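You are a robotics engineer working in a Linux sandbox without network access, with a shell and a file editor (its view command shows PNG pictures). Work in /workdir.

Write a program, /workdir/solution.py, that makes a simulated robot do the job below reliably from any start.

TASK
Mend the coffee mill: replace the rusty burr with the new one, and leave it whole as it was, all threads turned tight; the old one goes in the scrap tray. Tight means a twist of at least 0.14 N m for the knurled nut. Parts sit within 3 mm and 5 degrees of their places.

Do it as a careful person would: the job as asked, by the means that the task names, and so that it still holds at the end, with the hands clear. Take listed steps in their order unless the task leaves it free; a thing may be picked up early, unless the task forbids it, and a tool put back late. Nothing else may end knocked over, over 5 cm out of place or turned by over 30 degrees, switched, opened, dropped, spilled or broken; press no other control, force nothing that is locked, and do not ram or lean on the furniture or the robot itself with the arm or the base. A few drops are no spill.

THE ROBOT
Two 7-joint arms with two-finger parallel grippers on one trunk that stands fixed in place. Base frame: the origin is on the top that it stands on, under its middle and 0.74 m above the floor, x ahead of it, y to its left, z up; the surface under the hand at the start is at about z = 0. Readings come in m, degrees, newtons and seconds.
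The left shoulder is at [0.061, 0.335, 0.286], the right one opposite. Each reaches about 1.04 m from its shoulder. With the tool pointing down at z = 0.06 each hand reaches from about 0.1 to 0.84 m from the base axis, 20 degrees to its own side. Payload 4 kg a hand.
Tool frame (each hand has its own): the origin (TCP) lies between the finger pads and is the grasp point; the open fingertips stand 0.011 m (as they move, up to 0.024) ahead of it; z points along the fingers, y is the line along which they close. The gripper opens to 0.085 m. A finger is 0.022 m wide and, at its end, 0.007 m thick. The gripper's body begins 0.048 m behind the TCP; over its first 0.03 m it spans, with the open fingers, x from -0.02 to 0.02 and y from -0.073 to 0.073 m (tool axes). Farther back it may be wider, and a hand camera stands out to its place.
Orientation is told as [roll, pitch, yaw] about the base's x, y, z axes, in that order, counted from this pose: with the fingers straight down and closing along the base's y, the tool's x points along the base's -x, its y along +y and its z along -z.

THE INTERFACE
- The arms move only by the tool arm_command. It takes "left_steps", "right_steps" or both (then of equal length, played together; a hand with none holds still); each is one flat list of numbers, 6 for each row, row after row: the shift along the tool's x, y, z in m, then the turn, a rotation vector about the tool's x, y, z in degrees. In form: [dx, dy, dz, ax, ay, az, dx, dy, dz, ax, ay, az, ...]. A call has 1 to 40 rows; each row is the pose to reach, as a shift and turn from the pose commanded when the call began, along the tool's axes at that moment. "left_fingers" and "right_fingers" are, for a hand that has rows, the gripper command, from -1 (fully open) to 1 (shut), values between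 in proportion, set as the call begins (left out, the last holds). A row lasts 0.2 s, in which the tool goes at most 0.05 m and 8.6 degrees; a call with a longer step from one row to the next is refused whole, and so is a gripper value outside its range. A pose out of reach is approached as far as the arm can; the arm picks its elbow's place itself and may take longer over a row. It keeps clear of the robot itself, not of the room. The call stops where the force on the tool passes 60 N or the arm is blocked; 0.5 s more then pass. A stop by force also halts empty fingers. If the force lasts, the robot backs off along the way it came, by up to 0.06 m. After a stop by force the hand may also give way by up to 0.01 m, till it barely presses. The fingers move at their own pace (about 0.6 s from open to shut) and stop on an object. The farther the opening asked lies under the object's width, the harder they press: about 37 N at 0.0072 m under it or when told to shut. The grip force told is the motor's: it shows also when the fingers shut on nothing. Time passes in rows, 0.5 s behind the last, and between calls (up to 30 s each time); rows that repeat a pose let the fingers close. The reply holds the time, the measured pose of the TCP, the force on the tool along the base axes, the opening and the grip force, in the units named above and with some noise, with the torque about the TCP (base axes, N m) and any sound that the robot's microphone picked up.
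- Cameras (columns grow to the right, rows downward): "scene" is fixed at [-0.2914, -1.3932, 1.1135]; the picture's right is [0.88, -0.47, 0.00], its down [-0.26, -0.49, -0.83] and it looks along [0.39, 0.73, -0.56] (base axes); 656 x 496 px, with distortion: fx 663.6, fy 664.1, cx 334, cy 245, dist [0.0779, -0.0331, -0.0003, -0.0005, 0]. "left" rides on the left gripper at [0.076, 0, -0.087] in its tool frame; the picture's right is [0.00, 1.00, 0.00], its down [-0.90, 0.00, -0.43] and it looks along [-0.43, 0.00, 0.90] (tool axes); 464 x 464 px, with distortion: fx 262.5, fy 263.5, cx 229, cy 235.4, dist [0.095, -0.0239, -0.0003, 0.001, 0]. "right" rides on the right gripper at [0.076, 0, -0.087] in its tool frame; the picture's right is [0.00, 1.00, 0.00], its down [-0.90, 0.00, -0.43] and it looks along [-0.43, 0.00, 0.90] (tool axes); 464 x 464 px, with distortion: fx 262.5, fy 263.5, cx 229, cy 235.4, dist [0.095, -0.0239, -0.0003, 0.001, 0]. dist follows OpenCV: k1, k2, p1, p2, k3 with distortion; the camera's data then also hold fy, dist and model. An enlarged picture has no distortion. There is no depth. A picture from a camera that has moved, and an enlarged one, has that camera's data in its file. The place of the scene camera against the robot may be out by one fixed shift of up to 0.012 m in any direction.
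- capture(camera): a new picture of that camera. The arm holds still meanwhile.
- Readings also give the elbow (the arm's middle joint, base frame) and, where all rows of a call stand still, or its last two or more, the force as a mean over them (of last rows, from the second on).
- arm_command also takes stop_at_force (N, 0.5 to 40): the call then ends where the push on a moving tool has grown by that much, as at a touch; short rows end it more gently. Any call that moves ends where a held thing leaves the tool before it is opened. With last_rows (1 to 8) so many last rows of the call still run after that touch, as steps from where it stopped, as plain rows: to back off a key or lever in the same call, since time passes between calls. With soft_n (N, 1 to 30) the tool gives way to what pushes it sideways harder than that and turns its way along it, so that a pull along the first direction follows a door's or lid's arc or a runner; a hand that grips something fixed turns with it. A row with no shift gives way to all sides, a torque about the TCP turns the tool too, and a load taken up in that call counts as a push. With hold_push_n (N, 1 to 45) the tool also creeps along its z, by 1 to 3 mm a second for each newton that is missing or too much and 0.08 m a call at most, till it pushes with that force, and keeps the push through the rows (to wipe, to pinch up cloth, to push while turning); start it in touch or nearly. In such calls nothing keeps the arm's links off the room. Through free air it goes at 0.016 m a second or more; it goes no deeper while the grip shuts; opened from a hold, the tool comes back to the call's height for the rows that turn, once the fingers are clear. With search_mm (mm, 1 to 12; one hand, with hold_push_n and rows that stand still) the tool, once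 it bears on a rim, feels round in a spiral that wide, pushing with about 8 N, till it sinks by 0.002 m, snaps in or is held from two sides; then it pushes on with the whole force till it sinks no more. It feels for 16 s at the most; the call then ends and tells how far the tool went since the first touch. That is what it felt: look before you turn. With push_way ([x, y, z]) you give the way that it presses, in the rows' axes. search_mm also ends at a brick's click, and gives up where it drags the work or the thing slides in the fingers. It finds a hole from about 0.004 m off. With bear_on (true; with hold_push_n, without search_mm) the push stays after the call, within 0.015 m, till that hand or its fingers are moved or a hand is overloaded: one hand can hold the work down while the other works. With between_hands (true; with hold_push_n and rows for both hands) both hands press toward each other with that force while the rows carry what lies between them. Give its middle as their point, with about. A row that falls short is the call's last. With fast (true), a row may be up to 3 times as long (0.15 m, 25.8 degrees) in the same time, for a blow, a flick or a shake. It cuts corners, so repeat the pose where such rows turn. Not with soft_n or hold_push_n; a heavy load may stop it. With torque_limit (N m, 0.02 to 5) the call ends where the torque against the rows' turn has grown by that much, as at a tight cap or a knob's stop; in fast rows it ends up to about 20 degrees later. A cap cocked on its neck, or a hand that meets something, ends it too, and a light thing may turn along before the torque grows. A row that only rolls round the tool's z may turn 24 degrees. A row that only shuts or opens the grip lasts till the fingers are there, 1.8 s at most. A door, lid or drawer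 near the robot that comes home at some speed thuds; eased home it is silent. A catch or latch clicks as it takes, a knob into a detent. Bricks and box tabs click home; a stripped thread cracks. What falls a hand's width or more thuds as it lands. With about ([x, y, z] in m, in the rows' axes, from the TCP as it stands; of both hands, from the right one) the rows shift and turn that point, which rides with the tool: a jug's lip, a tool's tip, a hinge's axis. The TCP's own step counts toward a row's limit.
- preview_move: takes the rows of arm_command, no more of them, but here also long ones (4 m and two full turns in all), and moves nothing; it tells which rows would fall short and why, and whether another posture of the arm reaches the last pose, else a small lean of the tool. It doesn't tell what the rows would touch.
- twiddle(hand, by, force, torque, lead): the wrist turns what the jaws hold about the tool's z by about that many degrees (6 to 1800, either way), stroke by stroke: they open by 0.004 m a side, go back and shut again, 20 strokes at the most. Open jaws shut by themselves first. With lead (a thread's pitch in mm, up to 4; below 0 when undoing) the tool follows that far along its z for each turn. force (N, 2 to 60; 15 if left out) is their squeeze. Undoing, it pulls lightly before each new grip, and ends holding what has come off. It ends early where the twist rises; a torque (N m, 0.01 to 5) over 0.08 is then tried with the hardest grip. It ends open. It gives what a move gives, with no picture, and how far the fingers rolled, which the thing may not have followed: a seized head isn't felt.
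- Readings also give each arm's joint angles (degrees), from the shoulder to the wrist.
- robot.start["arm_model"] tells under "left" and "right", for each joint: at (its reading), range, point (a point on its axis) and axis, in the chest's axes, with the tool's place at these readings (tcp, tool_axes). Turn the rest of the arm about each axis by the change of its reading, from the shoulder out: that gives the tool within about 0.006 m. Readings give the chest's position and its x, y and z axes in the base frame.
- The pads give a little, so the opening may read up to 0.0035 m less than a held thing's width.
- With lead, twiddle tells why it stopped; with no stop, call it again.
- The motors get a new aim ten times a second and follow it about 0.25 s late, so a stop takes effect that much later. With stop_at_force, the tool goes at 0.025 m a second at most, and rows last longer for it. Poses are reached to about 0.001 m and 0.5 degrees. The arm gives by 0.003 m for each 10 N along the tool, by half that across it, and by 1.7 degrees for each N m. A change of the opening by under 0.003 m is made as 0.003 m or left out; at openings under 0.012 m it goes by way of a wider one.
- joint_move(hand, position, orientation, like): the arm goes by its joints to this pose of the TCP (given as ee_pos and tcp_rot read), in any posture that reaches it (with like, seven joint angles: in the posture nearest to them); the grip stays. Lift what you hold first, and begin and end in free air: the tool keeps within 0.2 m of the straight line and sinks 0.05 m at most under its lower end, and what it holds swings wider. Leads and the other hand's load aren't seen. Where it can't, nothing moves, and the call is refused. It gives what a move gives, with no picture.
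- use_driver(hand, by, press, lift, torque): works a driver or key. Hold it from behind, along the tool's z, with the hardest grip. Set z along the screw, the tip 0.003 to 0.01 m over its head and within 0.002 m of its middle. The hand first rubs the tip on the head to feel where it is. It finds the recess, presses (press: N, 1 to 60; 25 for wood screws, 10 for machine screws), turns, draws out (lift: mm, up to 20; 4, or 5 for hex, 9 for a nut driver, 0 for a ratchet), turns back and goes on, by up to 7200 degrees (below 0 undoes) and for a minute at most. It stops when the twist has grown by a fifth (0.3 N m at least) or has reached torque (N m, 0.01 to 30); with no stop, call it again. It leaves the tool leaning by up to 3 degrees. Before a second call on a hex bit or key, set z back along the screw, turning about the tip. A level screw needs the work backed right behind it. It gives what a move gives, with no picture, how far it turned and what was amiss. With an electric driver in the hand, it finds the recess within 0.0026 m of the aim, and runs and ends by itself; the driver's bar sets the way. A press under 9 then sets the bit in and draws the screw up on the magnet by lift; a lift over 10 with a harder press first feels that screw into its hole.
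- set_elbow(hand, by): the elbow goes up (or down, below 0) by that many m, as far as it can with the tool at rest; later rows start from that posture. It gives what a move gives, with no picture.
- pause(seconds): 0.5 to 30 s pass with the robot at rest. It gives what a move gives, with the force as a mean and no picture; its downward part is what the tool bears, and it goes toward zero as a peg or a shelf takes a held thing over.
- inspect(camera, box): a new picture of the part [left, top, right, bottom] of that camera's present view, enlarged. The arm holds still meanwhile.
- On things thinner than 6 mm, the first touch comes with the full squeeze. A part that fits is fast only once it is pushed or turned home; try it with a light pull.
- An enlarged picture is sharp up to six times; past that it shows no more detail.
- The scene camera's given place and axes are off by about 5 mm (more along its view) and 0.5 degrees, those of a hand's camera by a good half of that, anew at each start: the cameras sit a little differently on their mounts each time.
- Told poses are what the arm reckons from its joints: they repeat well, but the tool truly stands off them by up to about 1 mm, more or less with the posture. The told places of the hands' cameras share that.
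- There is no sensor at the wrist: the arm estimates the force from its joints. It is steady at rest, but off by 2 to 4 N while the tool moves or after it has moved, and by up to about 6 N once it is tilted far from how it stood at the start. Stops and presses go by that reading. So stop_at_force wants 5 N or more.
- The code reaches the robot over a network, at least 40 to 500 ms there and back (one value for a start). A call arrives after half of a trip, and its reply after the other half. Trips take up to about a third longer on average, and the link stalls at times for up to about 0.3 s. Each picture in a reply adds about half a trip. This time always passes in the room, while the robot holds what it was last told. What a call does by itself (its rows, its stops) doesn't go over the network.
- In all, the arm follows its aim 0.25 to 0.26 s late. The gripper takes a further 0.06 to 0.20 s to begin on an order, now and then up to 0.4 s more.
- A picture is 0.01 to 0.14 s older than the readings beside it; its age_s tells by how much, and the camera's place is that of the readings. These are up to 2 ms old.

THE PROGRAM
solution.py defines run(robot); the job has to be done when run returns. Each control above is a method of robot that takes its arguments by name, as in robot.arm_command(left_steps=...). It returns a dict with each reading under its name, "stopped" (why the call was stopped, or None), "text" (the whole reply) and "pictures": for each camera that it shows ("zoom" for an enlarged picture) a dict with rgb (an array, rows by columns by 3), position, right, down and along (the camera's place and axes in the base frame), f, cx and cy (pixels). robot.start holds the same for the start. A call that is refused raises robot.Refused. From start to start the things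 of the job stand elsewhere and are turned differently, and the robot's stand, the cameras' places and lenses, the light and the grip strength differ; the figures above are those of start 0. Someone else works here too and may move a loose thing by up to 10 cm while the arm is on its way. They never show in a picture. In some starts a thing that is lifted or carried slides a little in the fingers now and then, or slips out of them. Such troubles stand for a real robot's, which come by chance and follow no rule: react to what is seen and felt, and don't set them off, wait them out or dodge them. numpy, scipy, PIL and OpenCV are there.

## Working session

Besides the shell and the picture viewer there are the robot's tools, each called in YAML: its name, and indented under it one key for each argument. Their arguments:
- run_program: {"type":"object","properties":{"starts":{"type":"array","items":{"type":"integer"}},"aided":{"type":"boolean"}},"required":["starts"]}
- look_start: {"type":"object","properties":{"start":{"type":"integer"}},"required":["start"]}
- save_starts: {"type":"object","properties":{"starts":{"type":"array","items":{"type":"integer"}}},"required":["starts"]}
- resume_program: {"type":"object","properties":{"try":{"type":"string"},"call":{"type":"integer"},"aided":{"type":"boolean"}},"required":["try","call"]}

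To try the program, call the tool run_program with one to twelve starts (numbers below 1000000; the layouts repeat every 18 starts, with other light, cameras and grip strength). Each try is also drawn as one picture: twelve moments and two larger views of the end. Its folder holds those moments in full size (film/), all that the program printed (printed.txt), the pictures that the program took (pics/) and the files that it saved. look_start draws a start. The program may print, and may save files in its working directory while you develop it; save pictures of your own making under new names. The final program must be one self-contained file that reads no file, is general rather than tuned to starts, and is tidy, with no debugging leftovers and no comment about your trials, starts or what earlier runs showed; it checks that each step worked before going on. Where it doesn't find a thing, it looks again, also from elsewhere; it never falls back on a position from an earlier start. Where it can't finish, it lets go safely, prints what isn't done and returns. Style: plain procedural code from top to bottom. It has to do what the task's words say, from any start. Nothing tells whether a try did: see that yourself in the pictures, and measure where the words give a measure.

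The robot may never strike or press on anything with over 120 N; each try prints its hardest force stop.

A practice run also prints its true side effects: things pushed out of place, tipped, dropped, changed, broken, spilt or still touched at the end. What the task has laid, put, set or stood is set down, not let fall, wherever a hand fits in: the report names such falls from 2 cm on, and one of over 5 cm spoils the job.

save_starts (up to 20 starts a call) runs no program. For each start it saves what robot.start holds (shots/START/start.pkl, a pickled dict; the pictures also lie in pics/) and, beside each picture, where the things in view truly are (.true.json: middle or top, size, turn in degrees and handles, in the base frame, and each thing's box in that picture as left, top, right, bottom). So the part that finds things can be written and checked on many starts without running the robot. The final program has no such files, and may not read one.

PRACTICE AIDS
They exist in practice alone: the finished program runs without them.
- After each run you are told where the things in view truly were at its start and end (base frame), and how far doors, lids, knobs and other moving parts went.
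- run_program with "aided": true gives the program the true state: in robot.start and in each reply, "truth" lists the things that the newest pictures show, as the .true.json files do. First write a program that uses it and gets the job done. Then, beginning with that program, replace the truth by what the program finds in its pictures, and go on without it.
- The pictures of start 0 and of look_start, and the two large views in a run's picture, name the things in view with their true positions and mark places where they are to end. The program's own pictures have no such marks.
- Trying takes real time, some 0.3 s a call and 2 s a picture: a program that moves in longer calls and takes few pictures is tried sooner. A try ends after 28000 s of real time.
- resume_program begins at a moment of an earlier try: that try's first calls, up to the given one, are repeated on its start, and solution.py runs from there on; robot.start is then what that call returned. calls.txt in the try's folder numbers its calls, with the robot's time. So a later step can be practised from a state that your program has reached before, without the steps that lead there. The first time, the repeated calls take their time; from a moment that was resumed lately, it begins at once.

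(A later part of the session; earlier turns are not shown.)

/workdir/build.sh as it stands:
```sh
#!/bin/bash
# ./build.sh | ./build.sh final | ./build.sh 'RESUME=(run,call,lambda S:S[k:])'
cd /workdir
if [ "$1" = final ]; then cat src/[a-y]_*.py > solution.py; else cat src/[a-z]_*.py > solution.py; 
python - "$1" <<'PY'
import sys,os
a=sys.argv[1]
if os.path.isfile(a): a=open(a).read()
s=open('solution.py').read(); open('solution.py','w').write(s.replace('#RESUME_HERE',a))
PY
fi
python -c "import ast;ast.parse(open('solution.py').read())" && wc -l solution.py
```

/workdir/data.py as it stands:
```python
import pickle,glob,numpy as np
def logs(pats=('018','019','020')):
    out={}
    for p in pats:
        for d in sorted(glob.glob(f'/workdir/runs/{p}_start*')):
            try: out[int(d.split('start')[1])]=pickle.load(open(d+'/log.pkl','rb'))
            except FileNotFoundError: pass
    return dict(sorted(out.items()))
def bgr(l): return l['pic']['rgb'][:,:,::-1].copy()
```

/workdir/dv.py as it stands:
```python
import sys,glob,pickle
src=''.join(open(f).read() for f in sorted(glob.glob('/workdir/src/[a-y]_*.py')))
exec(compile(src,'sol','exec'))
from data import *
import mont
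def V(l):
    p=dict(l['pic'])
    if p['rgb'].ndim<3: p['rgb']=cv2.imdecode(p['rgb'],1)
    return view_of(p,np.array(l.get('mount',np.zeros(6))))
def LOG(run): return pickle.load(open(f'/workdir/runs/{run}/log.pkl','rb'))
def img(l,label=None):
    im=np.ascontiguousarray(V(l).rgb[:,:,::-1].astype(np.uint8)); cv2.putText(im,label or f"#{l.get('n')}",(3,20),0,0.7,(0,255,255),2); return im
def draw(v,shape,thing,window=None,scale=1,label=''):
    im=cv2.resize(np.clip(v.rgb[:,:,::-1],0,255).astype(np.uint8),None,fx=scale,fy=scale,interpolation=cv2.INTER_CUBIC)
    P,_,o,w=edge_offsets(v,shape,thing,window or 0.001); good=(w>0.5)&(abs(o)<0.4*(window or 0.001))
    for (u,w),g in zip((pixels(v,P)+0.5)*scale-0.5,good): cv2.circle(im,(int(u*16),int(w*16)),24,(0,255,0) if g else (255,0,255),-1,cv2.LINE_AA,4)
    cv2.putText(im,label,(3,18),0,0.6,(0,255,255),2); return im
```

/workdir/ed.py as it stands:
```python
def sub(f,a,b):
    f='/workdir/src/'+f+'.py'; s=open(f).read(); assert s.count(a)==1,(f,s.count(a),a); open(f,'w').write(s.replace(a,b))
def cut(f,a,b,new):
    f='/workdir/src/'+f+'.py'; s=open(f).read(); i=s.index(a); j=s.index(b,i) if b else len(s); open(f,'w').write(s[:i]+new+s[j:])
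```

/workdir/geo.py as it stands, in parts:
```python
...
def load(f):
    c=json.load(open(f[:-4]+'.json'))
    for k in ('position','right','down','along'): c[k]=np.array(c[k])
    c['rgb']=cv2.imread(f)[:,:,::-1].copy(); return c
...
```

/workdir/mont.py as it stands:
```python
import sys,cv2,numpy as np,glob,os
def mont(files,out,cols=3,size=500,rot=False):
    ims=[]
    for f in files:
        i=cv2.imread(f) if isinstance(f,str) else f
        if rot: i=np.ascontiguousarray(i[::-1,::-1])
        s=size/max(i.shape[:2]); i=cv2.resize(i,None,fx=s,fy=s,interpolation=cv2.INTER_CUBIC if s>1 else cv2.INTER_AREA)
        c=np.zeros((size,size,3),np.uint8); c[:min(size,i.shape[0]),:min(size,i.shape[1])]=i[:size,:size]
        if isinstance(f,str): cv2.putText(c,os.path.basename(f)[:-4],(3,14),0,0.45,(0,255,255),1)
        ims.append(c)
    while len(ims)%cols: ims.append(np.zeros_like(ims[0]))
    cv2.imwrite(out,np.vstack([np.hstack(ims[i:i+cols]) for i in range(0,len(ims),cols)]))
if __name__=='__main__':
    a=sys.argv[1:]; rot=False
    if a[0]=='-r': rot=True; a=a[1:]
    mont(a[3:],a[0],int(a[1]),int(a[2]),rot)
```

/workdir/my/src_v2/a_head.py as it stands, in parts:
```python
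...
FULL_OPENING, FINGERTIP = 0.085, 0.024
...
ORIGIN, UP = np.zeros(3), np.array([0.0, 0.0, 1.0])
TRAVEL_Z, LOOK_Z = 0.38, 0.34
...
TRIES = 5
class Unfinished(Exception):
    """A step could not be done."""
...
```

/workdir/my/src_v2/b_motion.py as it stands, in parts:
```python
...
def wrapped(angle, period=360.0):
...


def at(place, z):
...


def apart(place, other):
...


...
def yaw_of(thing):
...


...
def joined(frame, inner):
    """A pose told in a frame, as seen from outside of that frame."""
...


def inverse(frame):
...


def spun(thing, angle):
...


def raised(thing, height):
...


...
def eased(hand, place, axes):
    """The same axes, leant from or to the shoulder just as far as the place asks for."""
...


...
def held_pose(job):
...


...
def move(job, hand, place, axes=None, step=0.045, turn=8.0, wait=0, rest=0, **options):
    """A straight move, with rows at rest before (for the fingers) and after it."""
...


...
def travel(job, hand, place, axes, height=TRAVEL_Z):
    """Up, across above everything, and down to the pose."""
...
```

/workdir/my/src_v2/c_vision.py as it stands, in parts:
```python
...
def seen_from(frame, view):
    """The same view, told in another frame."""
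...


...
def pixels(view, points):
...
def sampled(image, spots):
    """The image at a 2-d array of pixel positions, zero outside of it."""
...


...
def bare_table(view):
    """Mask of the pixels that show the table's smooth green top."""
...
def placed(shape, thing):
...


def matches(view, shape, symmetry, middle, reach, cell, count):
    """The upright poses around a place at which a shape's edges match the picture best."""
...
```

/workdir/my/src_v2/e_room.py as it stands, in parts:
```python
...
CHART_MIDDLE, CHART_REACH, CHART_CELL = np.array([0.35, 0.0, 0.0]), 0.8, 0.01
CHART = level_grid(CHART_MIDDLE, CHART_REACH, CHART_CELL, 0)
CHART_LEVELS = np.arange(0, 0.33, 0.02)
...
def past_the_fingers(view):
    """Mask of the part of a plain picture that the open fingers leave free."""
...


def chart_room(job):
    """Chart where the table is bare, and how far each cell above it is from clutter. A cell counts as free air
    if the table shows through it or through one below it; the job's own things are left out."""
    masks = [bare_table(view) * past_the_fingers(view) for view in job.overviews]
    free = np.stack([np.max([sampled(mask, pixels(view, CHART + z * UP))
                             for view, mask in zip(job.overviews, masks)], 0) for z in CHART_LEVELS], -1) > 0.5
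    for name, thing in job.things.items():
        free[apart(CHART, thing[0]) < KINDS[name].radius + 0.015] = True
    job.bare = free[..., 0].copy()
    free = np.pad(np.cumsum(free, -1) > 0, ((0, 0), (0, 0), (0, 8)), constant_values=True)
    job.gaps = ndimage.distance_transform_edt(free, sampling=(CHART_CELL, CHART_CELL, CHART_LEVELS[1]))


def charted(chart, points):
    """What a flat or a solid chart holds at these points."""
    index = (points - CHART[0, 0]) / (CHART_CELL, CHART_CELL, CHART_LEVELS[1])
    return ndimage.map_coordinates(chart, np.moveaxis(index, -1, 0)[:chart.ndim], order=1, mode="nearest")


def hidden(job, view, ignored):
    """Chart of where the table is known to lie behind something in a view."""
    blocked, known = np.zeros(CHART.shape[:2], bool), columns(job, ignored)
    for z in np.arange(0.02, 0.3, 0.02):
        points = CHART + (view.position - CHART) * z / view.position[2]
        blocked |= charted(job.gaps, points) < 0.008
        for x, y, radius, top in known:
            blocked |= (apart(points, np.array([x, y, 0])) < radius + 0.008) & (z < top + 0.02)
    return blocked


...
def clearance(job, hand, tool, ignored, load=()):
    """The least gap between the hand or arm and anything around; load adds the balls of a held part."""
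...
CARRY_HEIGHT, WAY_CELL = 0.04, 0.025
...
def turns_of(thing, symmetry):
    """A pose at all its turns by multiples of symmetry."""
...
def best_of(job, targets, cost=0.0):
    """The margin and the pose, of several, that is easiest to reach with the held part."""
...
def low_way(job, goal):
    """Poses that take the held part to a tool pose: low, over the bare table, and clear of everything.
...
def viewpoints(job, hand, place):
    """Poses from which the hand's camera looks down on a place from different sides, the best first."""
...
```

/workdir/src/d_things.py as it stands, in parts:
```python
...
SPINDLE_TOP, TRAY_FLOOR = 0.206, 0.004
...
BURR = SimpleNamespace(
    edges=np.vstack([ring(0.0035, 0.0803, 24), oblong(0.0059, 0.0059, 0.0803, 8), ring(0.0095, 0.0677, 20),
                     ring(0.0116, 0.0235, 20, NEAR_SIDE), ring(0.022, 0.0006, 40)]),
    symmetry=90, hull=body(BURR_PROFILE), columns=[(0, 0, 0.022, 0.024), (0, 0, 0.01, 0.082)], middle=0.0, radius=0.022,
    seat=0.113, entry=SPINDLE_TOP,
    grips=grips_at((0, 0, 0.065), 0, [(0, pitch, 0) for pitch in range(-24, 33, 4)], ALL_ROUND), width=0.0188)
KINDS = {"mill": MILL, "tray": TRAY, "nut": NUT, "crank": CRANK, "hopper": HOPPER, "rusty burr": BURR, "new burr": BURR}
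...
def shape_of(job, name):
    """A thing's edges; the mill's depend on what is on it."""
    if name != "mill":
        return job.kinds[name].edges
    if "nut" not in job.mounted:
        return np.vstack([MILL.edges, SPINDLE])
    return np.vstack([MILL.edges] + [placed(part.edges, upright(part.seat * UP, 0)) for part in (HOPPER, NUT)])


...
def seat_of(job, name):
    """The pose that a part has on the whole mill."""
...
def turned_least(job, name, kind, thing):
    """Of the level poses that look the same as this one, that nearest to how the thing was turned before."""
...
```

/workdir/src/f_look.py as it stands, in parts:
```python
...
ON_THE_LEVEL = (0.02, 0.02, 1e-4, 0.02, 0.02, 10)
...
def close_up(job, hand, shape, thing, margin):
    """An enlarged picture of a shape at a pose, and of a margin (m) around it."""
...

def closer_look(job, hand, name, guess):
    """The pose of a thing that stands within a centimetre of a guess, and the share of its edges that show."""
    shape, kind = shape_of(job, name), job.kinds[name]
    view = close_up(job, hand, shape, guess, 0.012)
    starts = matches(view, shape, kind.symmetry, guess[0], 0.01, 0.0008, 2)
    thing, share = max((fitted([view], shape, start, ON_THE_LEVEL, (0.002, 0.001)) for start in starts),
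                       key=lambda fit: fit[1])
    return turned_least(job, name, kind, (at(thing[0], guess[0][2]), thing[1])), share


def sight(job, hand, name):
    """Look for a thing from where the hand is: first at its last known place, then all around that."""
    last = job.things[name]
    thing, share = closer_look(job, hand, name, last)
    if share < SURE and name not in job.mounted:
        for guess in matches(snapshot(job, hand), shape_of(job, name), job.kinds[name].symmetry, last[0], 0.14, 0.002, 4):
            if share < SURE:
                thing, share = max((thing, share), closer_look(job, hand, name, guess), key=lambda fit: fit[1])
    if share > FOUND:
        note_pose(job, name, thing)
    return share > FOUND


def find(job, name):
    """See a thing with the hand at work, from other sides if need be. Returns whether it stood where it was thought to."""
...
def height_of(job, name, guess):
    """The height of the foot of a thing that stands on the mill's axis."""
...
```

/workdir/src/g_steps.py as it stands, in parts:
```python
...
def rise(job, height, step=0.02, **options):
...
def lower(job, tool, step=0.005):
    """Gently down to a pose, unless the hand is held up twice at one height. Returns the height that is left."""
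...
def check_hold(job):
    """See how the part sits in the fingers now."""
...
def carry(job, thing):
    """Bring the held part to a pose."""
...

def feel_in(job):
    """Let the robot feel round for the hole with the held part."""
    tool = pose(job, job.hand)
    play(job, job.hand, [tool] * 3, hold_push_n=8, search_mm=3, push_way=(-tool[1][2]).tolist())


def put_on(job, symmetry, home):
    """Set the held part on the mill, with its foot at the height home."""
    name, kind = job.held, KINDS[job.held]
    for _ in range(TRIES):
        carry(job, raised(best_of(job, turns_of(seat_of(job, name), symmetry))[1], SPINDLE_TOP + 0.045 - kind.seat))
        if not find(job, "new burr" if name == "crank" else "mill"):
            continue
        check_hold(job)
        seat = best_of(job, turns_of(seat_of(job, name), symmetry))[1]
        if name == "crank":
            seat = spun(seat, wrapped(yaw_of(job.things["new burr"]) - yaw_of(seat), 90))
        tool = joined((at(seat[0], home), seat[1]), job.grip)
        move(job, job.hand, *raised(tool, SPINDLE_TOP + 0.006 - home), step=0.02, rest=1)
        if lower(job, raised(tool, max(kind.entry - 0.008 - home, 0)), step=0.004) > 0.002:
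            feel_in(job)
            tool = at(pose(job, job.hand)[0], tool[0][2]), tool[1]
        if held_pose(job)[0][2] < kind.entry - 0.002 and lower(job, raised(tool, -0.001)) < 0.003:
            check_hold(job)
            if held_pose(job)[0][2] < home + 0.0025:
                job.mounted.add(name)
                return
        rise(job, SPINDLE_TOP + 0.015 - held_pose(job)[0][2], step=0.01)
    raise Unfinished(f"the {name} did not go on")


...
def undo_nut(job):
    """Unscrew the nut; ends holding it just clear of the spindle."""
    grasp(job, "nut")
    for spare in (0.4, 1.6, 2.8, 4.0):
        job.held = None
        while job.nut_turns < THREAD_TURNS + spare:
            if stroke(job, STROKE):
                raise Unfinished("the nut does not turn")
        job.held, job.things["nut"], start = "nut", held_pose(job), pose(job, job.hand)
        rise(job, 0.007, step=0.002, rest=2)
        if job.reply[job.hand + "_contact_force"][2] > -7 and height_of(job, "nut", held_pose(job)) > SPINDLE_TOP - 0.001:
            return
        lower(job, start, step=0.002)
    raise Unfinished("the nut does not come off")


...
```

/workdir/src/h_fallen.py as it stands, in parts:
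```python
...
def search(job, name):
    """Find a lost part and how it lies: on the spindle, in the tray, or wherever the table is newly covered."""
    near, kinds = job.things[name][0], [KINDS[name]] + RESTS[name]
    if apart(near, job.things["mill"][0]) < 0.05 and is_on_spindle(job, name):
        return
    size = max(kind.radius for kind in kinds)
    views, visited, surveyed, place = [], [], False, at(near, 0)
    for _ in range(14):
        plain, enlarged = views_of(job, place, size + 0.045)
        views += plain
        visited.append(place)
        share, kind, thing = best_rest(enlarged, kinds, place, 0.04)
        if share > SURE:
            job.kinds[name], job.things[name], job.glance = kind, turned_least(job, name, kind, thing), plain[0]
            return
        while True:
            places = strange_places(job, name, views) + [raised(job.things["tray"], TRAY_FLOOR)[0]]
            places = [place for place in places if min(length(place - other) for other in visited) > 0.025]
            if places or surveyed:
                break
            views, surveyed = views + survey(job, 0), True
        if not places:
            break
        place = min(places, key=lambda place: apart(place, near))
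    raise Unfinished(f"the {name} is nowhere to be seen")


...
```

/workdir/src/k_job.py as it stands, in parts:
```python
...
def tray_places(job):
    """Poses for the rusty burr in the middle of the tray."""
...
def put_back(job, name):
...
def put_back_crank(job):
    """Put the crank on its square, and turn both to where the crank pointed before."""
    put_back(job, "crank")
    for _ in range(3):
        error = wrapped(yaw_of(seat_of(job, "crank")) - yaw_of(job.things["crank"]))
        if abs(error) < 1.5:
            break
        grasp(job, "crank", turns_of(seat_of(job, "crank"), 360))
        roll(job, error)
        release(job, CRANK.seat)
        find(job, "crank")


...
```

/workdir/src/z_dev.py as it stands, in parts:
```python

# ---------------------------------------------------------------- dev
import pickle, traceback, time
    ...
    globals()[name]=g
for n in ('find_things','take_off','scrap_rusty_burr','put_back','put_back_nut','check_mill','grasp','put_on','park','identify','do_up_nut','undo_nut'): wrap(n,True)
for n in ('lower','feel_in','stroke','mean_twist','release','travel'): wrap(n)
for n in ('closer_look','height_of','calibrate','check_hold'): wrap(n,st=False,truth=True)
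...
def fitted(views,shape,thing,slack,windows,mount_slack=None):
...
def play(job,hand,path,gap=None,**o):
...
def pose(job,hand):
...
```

resume_program:
  try: "runs/028_start10"
  call: 164

```text
start 10: the program ran to its end; ended at 334 s after 17 calls; force stops 0; side effects: handmill worn is still touched; picture: runs/029_start10/film.png
truly, at the start (base frame, m): coffee mill middle [0.243, -0.079, 0.103], turned -32.0 degrees; grounds drawer middle [0.234, -0.095, 0.044], turned -32.0 degrees; copper hopper middle [0.243, -0.079, 0.144], turned -32.0 degrees; mill crank middle [0.281, -0.103, 0.201], turned -32.0 degrees; knurled nut middle [0.243, -0.079, 0.205], turned -32.0 degrees; rusty burr middle [0.244, -0.079, 0.154], turned -32.0 degrees; handmill scrap top [0.79, -0.13, 0.004], turned -10.0 degrees; leaflet middle [0.579, -0.168, 0.133], turned -95.0 degrees; stoneware weight middle [0.345, 0.253, 0.013], turned -90.0 degrees; press grid middle [0.36, 0.34, 0.016], turned -90.0 degrees; screw lid middle [0.255, 0.325, 0.022], turned -90.0 degrees
truly, at the end (base frame, m): coffee mill middle [0.244, -0.08, 0.103], turned -32.0 degrees; copper hopper middle [0.389, -0.24, 0.031], turned -98.0 degrees; mill crank middle [0.41, 0.141, 0.019], turned -40.0 degrees; knurled nut middle [0.351, 0.038, 0.009], turned 148.0 degrees; rusty burr middle [0.79, -0.131, 0.084], turned -27.0 degrees; handmill scrap top [0.79, -0.13, 0.004], turned -10.0 degrees; scrap tray middle [0.79, -0.13, 0.014], turned -10.0 degrees; leaflet middle [0.587, -0.179, 0.133], turned -98.0 degrees; orange t-shirt middle [0.757, 0.231, 0.036], its own corners (two of the hem, then the upper outer ends) [[0.836, 0.236, 0.005], [0.764, 0.228, 0.005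], [0.708, 0.329, 0.005], [0.812, 0.154, 0.005]], the middle of its top edge [0.672, 0.254, 0.009], 20% lying open; enamel basin middle [0.76, 0.24, 0.04], turned 90.0 degrees
0 [0.3212, -0.1243, 0.2292] [0.0561, -0.3422, 0.7061] [ 0.06 -0.34  0.71] [46.0, -1.7, 8.2, 126.6, -0.2, 39.1, 1.0] [-2.2, 0.3, -1.0] False
3 [0.3893, -0.0786, 0.1551] [0.149, -0.247, 0.689] [ 0.16 -0.26  0.69] [45.5, 16.6, 11.1, 122.3, -10.2, 25.6, 12.5] [-0.2, -0.3, -2.8] False
6 [0.4009, -0.0047, 0.1051] [0.188, -0.1741, 0.6551] [ 0.2  -0.19  0.66] [52.2, 28.4, 10.7, 115.7, -11.5, 20.6, 5.9] [0.2, -1.0, -1.7] False
9 [0.4462, 0.0707, 0.1251] [0.1982, -0.1331, 0.6309] [ 0.22 -0.16  0.63] [56.2, 34.7, 13.4, 97.9, -10.0, 32.6, 0.8] [-0.7, -0.5, -2.0] False
12 [0.5155, 0.1392, 0.18] [0.2311, -0.107, 0.5991] [ 0.25 -0.13  0.6 ] [53.5, 41.7, 13.3, 72.0, -9.8, 51.2, 0.0] [-1.0, -1.3, -3.5] False
15 [0.5462, 0.1452, 0.2543] [0.2429, -0.108, 0.593] [ 0.26 -0.13  0.59] [51.6, 42.9, 15.7, 55.4, -11.1, 67.3, 0.6] [-0.8, -0.8, -2.7] False
18 [0.5948, 0.0964, 0.3243] [0.271, -0.1359, 0.5939] [ 0.29 -0.15  0.59] [43.7, 42.7, 14.9, 43.0, -11.6, 79.3, 6.2] [-1.1, 1.5, -3.2] False
21 [0.671, 0.0441, 0.3066] [0.3279, -0.1547, 0.559] [ 0.34 -0.17  0.56] [34.1, 49.3, 13.5, 33.0, -13.6, 82.4, 12.5] [0.4, -1.2, -2.4] False
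24 [0.7408, 0.0018, 0.2298] [0.386, -0.1748, 0.5009] [ 0.39 -0.18  0.5 ] [26.3, 59.0, 11.5, 26.5, -15.4, 79.7, 19.1] [-0.8, -0.8, -2.0] False
27 [0.7652, -0.0306, 0.1547] [0.403, -0.186, 0.4821] [ 0.41 -0.2   0.48] [23.6, 62.0, 10.5, 33.8, -15.5, 69.8, 23.4] [-1.4, -0.1, -2.0] False
30 [0.7756, -0.1044, 0.1259] [0.412, -0.226, 0.492] [ 0.42 -0.24  0.49] [17.3, 60.5, 8.4, 42.3, -16.0, 63.8, 31.6] [-1.3, -0.7, -2.8] False
33 [0.7912, -0.1292, 0.1083] [0.424, -0.2371, 0.4748] [ 0.43 -0.25  0.48] [15.1, 63.1, 9.8, 39.9, -18.2, 64.1, 34.5] [-0.8, -1.1, -2.9] False
The mill is mended; its nut took a twist of 0.00 N m.
```

```bash
cd /workdir && ls runs/029_start10/pics | head -20; python - <<'E'
from dv import *
import glob
f=sorted(glob.glob('runs/029_start10/pics/*scene.png'))[-5:-2]
ims=[cv2.imread(x)[60:330,130:400] for x in f]
L=LOG('028_start10')
job=SimpleNamespace(**pickle.load(open('runs/028_start10/state_150.pkl','rb')))
occ=np.argwhere(job.gaps==0); top=(job.gaps==0).sum(-1)
P=np.array([CHART[i,j]+(top[i,j]-1)*0.02*UP for i,j in np.argwhere(top>0) if apart(CHART[i,j],np.array([0.6,-0.03,0]))<0.13])
c=[]
for l in L[:22]:
    if l['call']=='capture':
        v=V(l); p=pixels(v,np.array([[0.63,0,0.2]]))[0]
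        if 30<p[0]<430 and 30<p[1]<300: c.append((l['n'],v))
for n,v in c[:6]:
    im=cv2.resize(np.clip(v.rgb[:,:,::-1],0,255).astype(np.uint8),None,fx=2,fy=2); m=cv2.resize(bare_table(v),None,fx=2,fy=2)>0.5; im[m]=im[m]*0.5+np.array([0,127,0])
    for u in pixels(v,P)*2: cv2.circle(im,(int(u[0]),int(u[1])),2,(0,0,255),-1)
    ims.append(im); print(n,v.position)
mont.mont(ims,'my/a.png',3,460)
i=int(round((0.6-CHART[0,0,0])/0.01)); j=int(round((0-CHART[0,0,1])/0.01)); print(top[i-4:i+12,j-6:j+8]*2)
E
```

```text
206_scene.json
206_scene.png
208_scene.json
208_scene.png
210_scene.json
210_scene.png
212_scene.json
212_scene.png
214_scene.json
214_scene.png
4 [0.6431 0.1455 0.5949]
5 [ 0.6449 -0.1467  0.5951]
[[34 34 34 34 34 34 34 34 34 34 34  0  0  0]
 [34 34 34 34 34 34 34 34 34 34 34  0  0  0]
 [34 34 34 34 34 34 34 34 34 34 34  0  0  0]
 [34 34 34 34 34 34 34 34 34 34 34  0  0  0]
 [34 34 34 34 34 34 34 32 22 20 18  0  0  0]
 [34 34 34 34 32 30 28 26 24 22 20  0  0  0]
 [34 34 34 34 32 30 28 28 26 24  2  0  0  0]
 [34 34 34 34 34 32 30 28 26  4  2  0  0  0]
 [34 34 34 34 34 34 34 34  6  4  0  0  0  0]
 [34 34 34 34 34 34 34 34  6  4  0  0  0  0]
 [30 28 26 22 20 16 12  8  6  4  0  0  0  0]
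 [22 22 24 22 20 14 12  8  6  4  0  0  0  0]
 [16 18 20 22 16 14 12  8  6  2  0  0  0  0]
 [ 4  4  6  6  6  6  8  8  6  2  0  0  0  0]
 [ 0  0  0  0  0  0  0  0  0  0  0  0  0  0]
 [ 0  0  0  0  0  0  0  0  0  0  0  0  0  0]]
```

View /workdir/my/a.png

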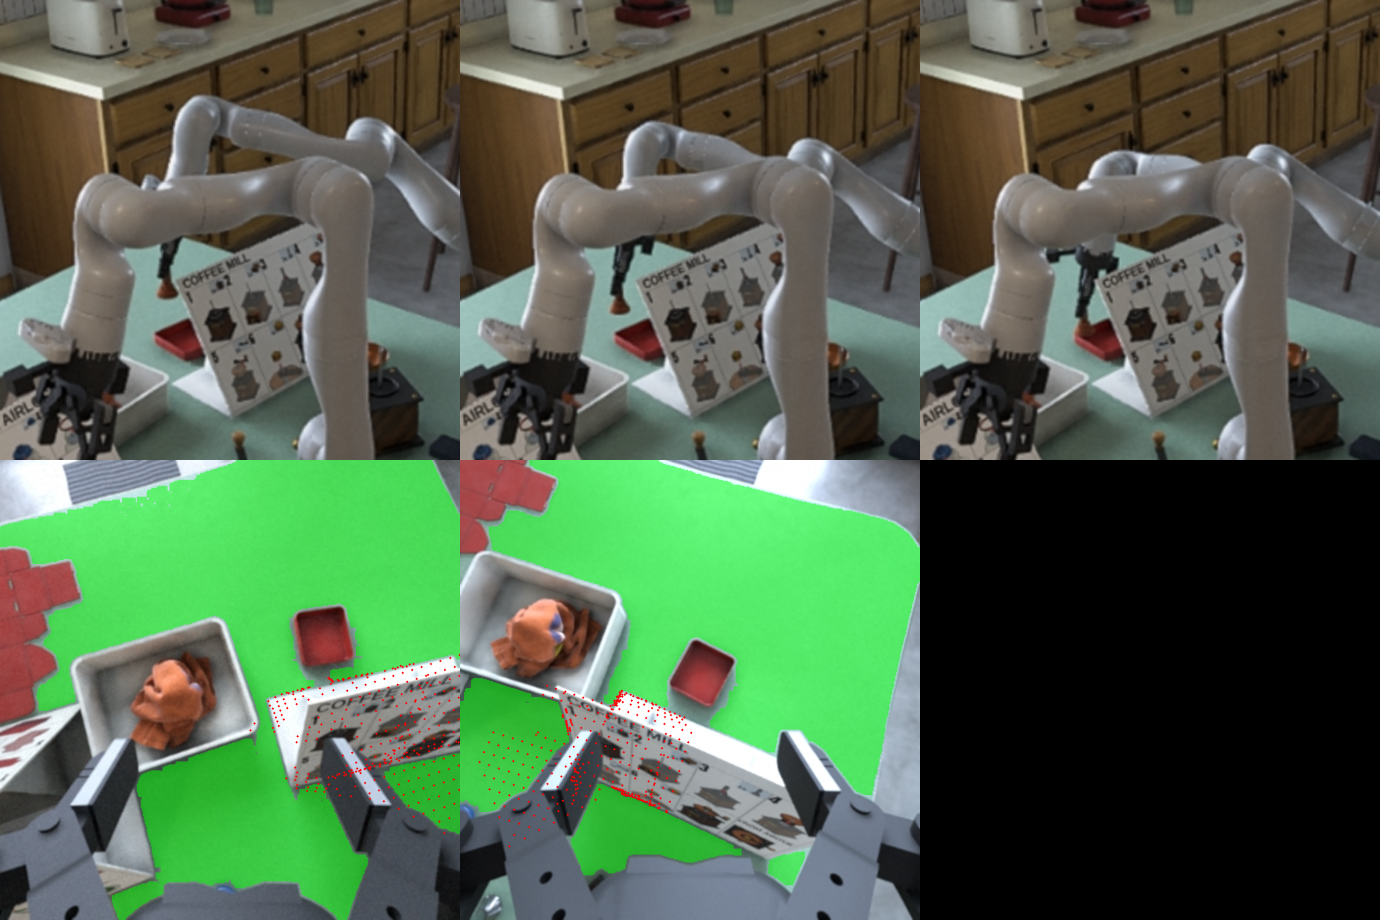

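```bash
cd /workdir && cat > my/exp3.py <<'E'
def show(job):
    l=[l for l in pickle.load(open('/workdir/runs/028_start10/log.pkl','rb')) if l['held']=='rusty burr'][0]
    job.things=l['things']; job.grip=l['grip']; job.held='rusty burr'; job.mounted.discard('rusty burr'); h=job.hand
    th=raised(best_of(job,tray_places(job))[1],CARRY_HEIGHT); place,axes=joined(th,job.grip); w=low_way(job,(place,eased(job.hand,place,axes)))
    def leaf(): return [(t['centre'],t['yaw']) for t in job.robot.r.capture(camera='scene')['truth'] if t['name']=='leaflet' and t['centre'][1]<0]
    print(pose(job,h)[0],leaf())
    for a,b in ((0,9),(9,15),(15,18),(18,20),(20,22),(22,24),(24,26),(26,28),(28,40)):
        s=play(job,h,w[a:b]); r=job.reply
        print(b,r[h+'_ee_pos'],r[h+'_contact_force'],bool(s),leaf(),round(float(clearance(job,h,pose(job,h),{job.held})),3))
        if s: break
RESUME=('runs/028_start10',150,lambda S:[('a',show)])
E
./build.sh my/exp3.py
```

```text
1629 solution.py
```

resume_program:
  try: "runs/028_start10"
  call: 164
  aided: true

```text
start 10: the program ran to its end; ended at 414 s after 60 calls; force stops 0; side effects: none; picture: runs/030_start10/film.png
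truly, at the start (base frame, m): coffee mill middle [0.243, -0.079, 0.103], turned -32.0 degrees; grounds drawer middle [0.234, -0.095, 0.044], turned -32.0 degrees; copper hopper middle [0.243, -0.079, 0.144], turned -32.0 degrees; mill crank middle [0.281, -0.103, 0.201], turned -32.0 degrees; knurled nut middle [0.243, -0.079, 0.205], turned -32.0 degrees; rusty burr middle [0.244, -0.079, 0.154], turned -32.0 degrees; handmill scrap top [0.79, -0.13, 0.004], turned -10.0 degrees; leaflet middle [0.579, -0.168, 0.133], turned -95.0 degrees; stoneware weight middle [0.345, 0.253, 0.013], turned -90.0 degrees; press grid middle [0.36, 0.34, 0.016], turned -90.0 degrees; screw lid middle [0.255, 0.325, 0.022], turned -90.0 degrees
truly, at the end (base frame, m): coffee mill middle [0.244, -0.08, 0.103], turned -32.0 degrees; copper hopper middle [0.389, -0.24, 0.031], turned -98.0 degrees; mill crank middle [0.41, 0.141, 0.019], turned -40.0 degrees; rusty burr middle [0.546, 0.291, 0.015], turned -19.0 degrees; handmill scrap top [0.79, -0.13, 0.004], turned -10.0 degrees; scrap tray middle [0.79, -0.13, 0.014], turned -10.0 degrees; leaflet middle [0.579, -0.168, 0.133], turned -95.0 degrees; orange t-shirt middle [0.757, 0.231, 0.036], its own corners (two of the hem, then the upper outer ends) [[0.836, 0.236, 0.005], [0.764, 0.228, 0.005], [0.708, 0.329, 0.005], [0.812, 0.154, 0.005]], the middle of its top edge [0.672, 0.254, 0.009], 20% lying open; enamel basin middle [0.76, 0.24, 0.04], turned 90.0 degrees
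[ 0.2459 -0.0802  0.2861] [([0.579, -0.168, 0.133], -95.0)]
9 [0.4006, -0.0042, 0.1044] [0.0, -0.6, -2.2] False [([0.579, -0.168, 0.133], -95.0)] 0.025
15 [0.5147, 0.1392, 0.1802] [0.5, -0.2, -1.0] False [([0.579, -0.168, 0.133], -95.0)] 0.031
18 [0.5458, 0.1459, 0.2548] [-0.9, 0.2, -2.6] False [([0.579, -0.168, 0.133], -95.0)] 0.031
The rusty burr has slipped away; looking for it.
  from P(571.7,120.0,240.5 y-30.8 t0.6) mill P(245.0,-80.0,0.0 y-31.9 t0.0) t 323.9 since grip 323.9 call 154
  search rusty burr 0 P(546.6,293.6,0.0 y-99.2 t0.0)  | true 546,291 z[-0.023, 0.052] y-19.0 t99
[0.5526 0.355  0.3405] []
9 [0.5772, 0.1213, 0.381] [-1.3, 1.3, 0.3] False [([0.579, -0.168, 0.133], -95.0)] 0.038
15 [0.7081, 0.0398, 0.332] [-1.3, 1.0, 1.7] False [([0.579, -0.168, 0.133], -95.0)] 0.023
18 [0.7579, 0.0138, 0.2576] [-2.0, 0.5, 1.0] False [([0.579, -0.168, 0.133], -95.0)] 0.03
20 [0.7774, -0.0044, 0.2058] [-1.4, 2.6, 1.2] False [([0.579, -0.168, 0.133], -95.0)] 0.033
22 [0.7975, -0.0305, 0.162] [-1.6, 0.9, 1.6] False [([0.579, -0.168, 0.133], -95.0)] 0.028
24 [0.8027, -0.0793, 0.1512] [-1.6, 0.6, 2.5] False [([0.579, -0.168, 0.133], -95.0)] 0.024
26 [0.7908, -0.1291, 0.11] [-1.6, 0.4, 2.0] False [([0.579, -0.168, 0.133], -95.0)] -0.02
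28 [0.7908, -0.1291, 0.11] [-1.6, 0.4, 2.0] False [([0.579, -0.168, 0.133], -95.0)] -0.02
40 [0.7908, -0.1291, 0.11] [-1.6, 0.4, 2.0] False [([0.579, -0.168, 0.133], -95.0)] -0.02
The mill is mended; its nut took a twist of 0.00 N m.
```

```bash
cd /workdir && python - <<'E'
from dv import *
import glob,json
f=sorted(glob.glob('runs/030_start10/pics/*scene.png'))[2:3]+sorted(glob.glob('runs/029_start10/pics/*scene.png'))
print(f)
ims=[cv2.imread(x)[150:320,190:360] for x in f]
mont.mont(ims,'my/a.png',3,460)
import subprocess
for t in json.load(open(glob.glob('shots/10/pics/*scene*.true.json')[0])):
    if isinstance(t,dict) and t['name']=='leaflet': print(t)
E
```

```text
['runs/030_start10/pics/202_scene.png', 'runs/029_start10/pics/206_scene.png', 'runs/029_start10/pics/208_scene.png', 'runs/029_start10/pics/210_scene.png', 'runs/029_start10/pics/212_scene.png', 'runs/029_start10/pics/214_scene.png']
```

View /workdir/my/a.png

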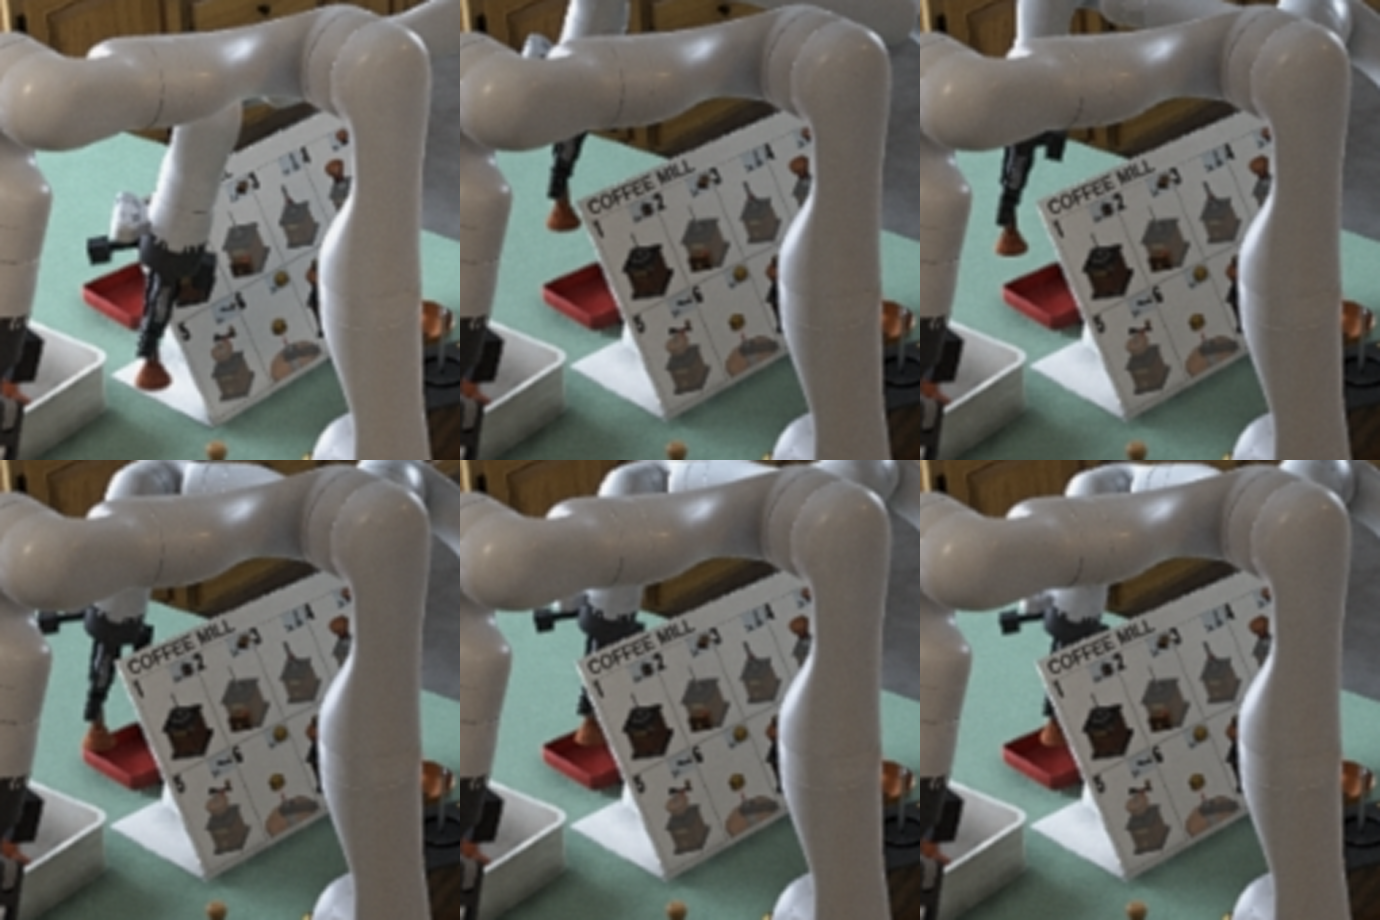

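```bash
cd /workdir && python - <<'E'
from ed import *
cut('e_room','def chart_room','def charted','''def chart_room(job):
    """Chart where the table is bare, and how far each cell above it is from clutter. A cell counts as free air
    if the table shows through it or, allowing for things that lean, through those below it.
    The job's own things are left out."""
    masks = [bare_table(view) * past_the_fingers(view) for view in job.overviews]
    free = np.stack([np.max([sampled(mask, pixels(view, CHART + z * UP))
                             for view, mask in zip(job.overviews, masks)], 0) for z in CHART_LEVELS], -1) > 0.5
    for name, thing in job.things.items():
        free[apart(CHART, thing[0]) < KINDS[name].radius + 0.015] = True
    job.bare = free[..., 0].copy()
    for level in range(1, len(CHART_LEVELS)):
        free[..., level] |= ndimage.minimum_filter(free[..., level - 1], 3 if level % 4 == 2 else 1)
    free = np.pad(free, ((0, 0), (0, 0), (0, 8)), constant_values=True)
    job.gaps = ndimage.distance_transform_edt(free, sampling=(CHART_CELL, CHART_CELL, CHART_LEVELS[1])) - CHART_CELL / 2


''')
sub('e_room','charted(job.gaps, points) < 0.008','charted(job.gaps, points) < 0.003')
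cut('f_look','def closer_look','def sight','''def in_sight(job, hand, shape, thing):
    """Those edges of a shape at a pose that neither the fingers nor the held part hide from the hand's camera."""
    eye, half = job.eyes[hand], job.reply[hand + "_opening"] / 2
    finger = np.array([(x, y, z) for x in (-0.012, 0.012) for y, z in
                       ((half, FINGERTIP), (half + 0.009, FINGERTIP), (half, -0.05), (half + 0.05, -0.05))])
    blocks = [finger, finger * (1, -1, 1)]
    if job.held:
        blocks.append(placed(job.kinds[job.held].hull, inverse(job.grip))[:, :3])
    spots = pixels(eye, placed(shape, joined(inverse(pose(job, hand)), thing))[:, :3])
    return shape[np.all([spatial.Delaunay(pixels(eye, block)).find_simplex(spots) < 0 for block in blocks], 0)]


def closer_look(job, hand, name, guess):
    """The pose of a thing that stands within a centimetre of a guess, and the share of its edges that show."""
    shape, kind = shape_of(job, name), job.kinds[name]
    view, fits = close_up(job, hand, shape, guess, 0.012), [(guess, 0.0)]
    for start in [guess] + matches(view, shape, kind.symmetry, guess[0], 0.01, 0.0008, 2):
        edges = in_sight(job, hand, shape, start)
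        if len(edges) > len(shape) / 4:
            fits.append(fitted([view], edges, start, ON_THE_LEVEL, (0.002, 0.001)))
    thing, share = max(fits, key=lambda fit: fit[1])
    return turned_least(job, name, kind, (at(thing[0], guess[0][2]), thing[1])), share


''')
sub('d_things','''    """A thing's edges; the mill's depend on what is on it."""
''','''    """A thing's edges; those of the mill and its burr depend on what else is on it."""
    if name == "new burr" and {name, "hopper"} <= job.mounted:
        return BURR.edges[BURR.edges[:, 2] > 0.06]
''')
cut('g_steps','def feel_in','# ------','''def slide_home(job, tool):
    """Lower the held part to a tool pose, feeling round wherever it catches. Returns whether it got there."""
    for _ in range(3):
        if lower(job, raised(tool, -0.001), step=0.004) < 0.003:
            return True
        here = pose(job, job.hand)
        play(job, job.hand, [here] * 3, hold_push_n=8, search_mm=3, push_way=(-here[1][2]).tolist())
        tool = at(pose(job, job.hand)[0], tool[0][2]), tool[1]
    return False


def put_on(job, symmetry, home):
    """Set the held part on the mill, with its foot at the height home."""
    name, kind = job.held, KINDS[job.held]
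    for _ in range(TRIES):
        carry(job, raised(best_of(job, turns_of(seat_of(job, name), symmetry))[1], SPINDLE_TOP + 0.045 - kind.seat))
        if not find(job, "mill"):
            continue
        check_hold(job)
        seat = best_of(job, turns_of(seat_of(job, name), symmetry))[1]
        if name == "crank":
            seat = spun(seat, wrapped(yaw_of(job.things["new burr"]) - yaw_of(seat), 90))
        tool = joined((at(seat[0], home), seat[1]), job.grip)
        move(job, job.hand, *raised(tool, SPINDLE_TOP + 0.006 - home), step=0.02, rest=1)
        slide_home(job, tool)
        check_hold(job)
        if held_pose(job)[0][2] < home + 0.003:
            job.mounted.add(name)
            return
        rise(job, SPINDLE_TOP + 0.015 - held_pose(job)[0][2], step=0.01)
    raise Unfinished(f"the {name} did not go on")


''')
sub('g_steps','''feeling round wherever it catches. Returns whether it got there."""''','''feeling round wherever it catches."""''')
sub('g_steps','''< 0.003:
            return True
        here''','''< 0.003:
            break
        here''')
sub('g_steps','''tool[0][2]), tool[1]
    return False
''','''tool[0][2]), tool[1]
''')
sub('g_steps','''        if job.reply[job.hand + "_contact_force"][2] > -7 and height_of(job, "nut", held_pose(job)) > SPINDLE_TOP - 0.001:
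            return
''','''        pull = -job.reply[job.hand + "_contact_force"][2]
        check_hold(job)
        if pull < 7 and held_pose(job)[0][2] > SPINDLE_TOP - 0.001:
            return
''')
sub('k_job','''    put_back(job, "crank")
''','''    if "crank" not in job.mounted:
        travel(job, job.hand, *viewpoints(job, job.hand, job.things["mill"][0])[0], height=LOOK_Z)
        find(job, "new burr")
    put_back(job, "crank")
''')
sub('h_fallen','apart(near, job.things["mill"][0]) < 0.05','apart(near, job.things["mill"][0]) < 0.2')
sub('z_dev',"'lower','feel_in',","'lower',")
E
cat > t12.py <<'E'
# replays closer_look on logged pictures: shares for true and false fits
from dv import *
import dv,glob,os
TN={'mill':'coffee mill','nut':'knurled nut','crank':'mill crank','hopper':'copper hopper','rusty burr':'rusty burr','new burr':'new burr','tray':'handmill scrap'}
R=[os.path.basename(d) for p in sys.argv[1:] for d in sorted(glob.glob(f'runs/{p}*')) if os.path.exists(d+'/log.pkl')]
out={}
for r in R:
  L=LOG(r); eyes={}
  for l in L:
    if l['call']=='capture' and l['hand'] not in eyes: eyes[l['hand']]=seen_from(l['pose'],V(l))
    if l['tag'][:1]==('closer_look',) and l['call']=='inspect':
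        name=l['tag'][-1]; h=l['hand']; v=V(l); eyes[h].mount=l['mount']
        job=SimpleNamespace(things=l['things'],mounted=l['mounted'],held=l['held'],grip=l['grip'],kinds=dict(KINDS),eyes=eyes,reply={h+'_opening':l['opening']})
        dv.pose=lambda job,hand: l['pose']; dv.close_up=lambda *a: v
        g=l['things'][name]; p=pixels(v,g[0][None]+0.03*UP*(name!='mill')+0.11*UP*(name=='mill'))[0]
        if not(0<p[0]<v.rgb.shape[1] and 0<p[1]<v.rgb.shape[0]): continue
        th,s=closer_look(job,h,name,g); t=l['truth'].get(TN[name]); e=9
        if t: e=apart(th[0]+getattr(KINDS[name],'middle',0)*th[1][:,0],np.array(t.get('centre',t.get('top'))))
        out.setdefault((name,l['held'],e<0.004),[]).append((round(float(s),2),r[4:],l['n']))
for k in sorted(out,key=str):
    v=sorted(out[k]); print(k,len(v),v[:2] if k[2] else v[-3:],v[len(v)//2][0])
E
python t12.py 028 026
```

```text
('crank', None, np.False_) 1 [(0.51, 'start0', 154)] 0.51
('crank', None, np.True_) 116 [(0.45, 'start0', 150), (0.48, 'start0', 152)] 0.84
('hopper', None, np.False_) 1 [(0.03, 'start17', 75)] 0.03
('hopper', None, np.True_) 81 [(0.61, 'start4', 45), (0.62, 'start13', 45)] 0.8
('mill', 'crank', np.False_) 1 [(0.33, 'start16', 95)] 0.33
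('mill', 'crank', np.True_) 12 [(0.45, 'start16', 94), (0.53, 'start16', 91)] 0.61
('mill', 'hopper', np.True_) 9 [(0.65, 'start16', 81), (0.74, 'start13', 69)] 0.78
('mill', 'new burr', np.True_) 41 [(0.77, 'start13', 59), (0.78, 'start17', 59)] 0.88
('mill', 'nut', np.True_) 9 [(0.53, 'start4', 97), (0.56, 'start0', 143)] 0.63
('mill', None, np.True_) 208 [(0.51, 'start4', 91), (0.52, 'start17', 113)] 0.68
('new burr', 'crank', np.True_) 12 [(0.0, 'start16', 97), (0.0, 'start16', 98)] 0.81
('new burr', None, np.False_) 21 [(0.4, 'start8', 75), (0.4, 'start8', 78), (0.4, 'start8', 94)] 0.34
('new burr', None, np.True_) 47 [(0.7, 'start4', 63), (0.73, 'start17', 69)] 0.85
('nut', None, np.False_) 2 [(0.05, 'start7', 131), (0.07, 'start7', 133)] 0.07
('nut', None, np.True_) 75 [(0.6, 'start4', 94), (0.62, 'start0', 138)] 0.8
('rusty burr', None, np.True_) 41 [(0.61, 'start4', 48), (0.62, 'start4', 50)] 0.73
('tray', 'rusty burr', False) 11 [(0.86, 'start9', 52), (0.89, 'start0', 52), (0.89, 'start17', 52)] 0.81
('tray', 'rusty burr', np.True_) 5 [(0.68, 'start11', 52), (0.71, 'start7', 53)] 0.71
('tray', None, np.False_) 2 [(0.48, 'start15', 20), (0.58, 'start0', 20)] 0.58
('tray', None, np.True_) 14 [(0.71, 'start13', 20), (0.71, 'start8', 25)] 0.91
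```

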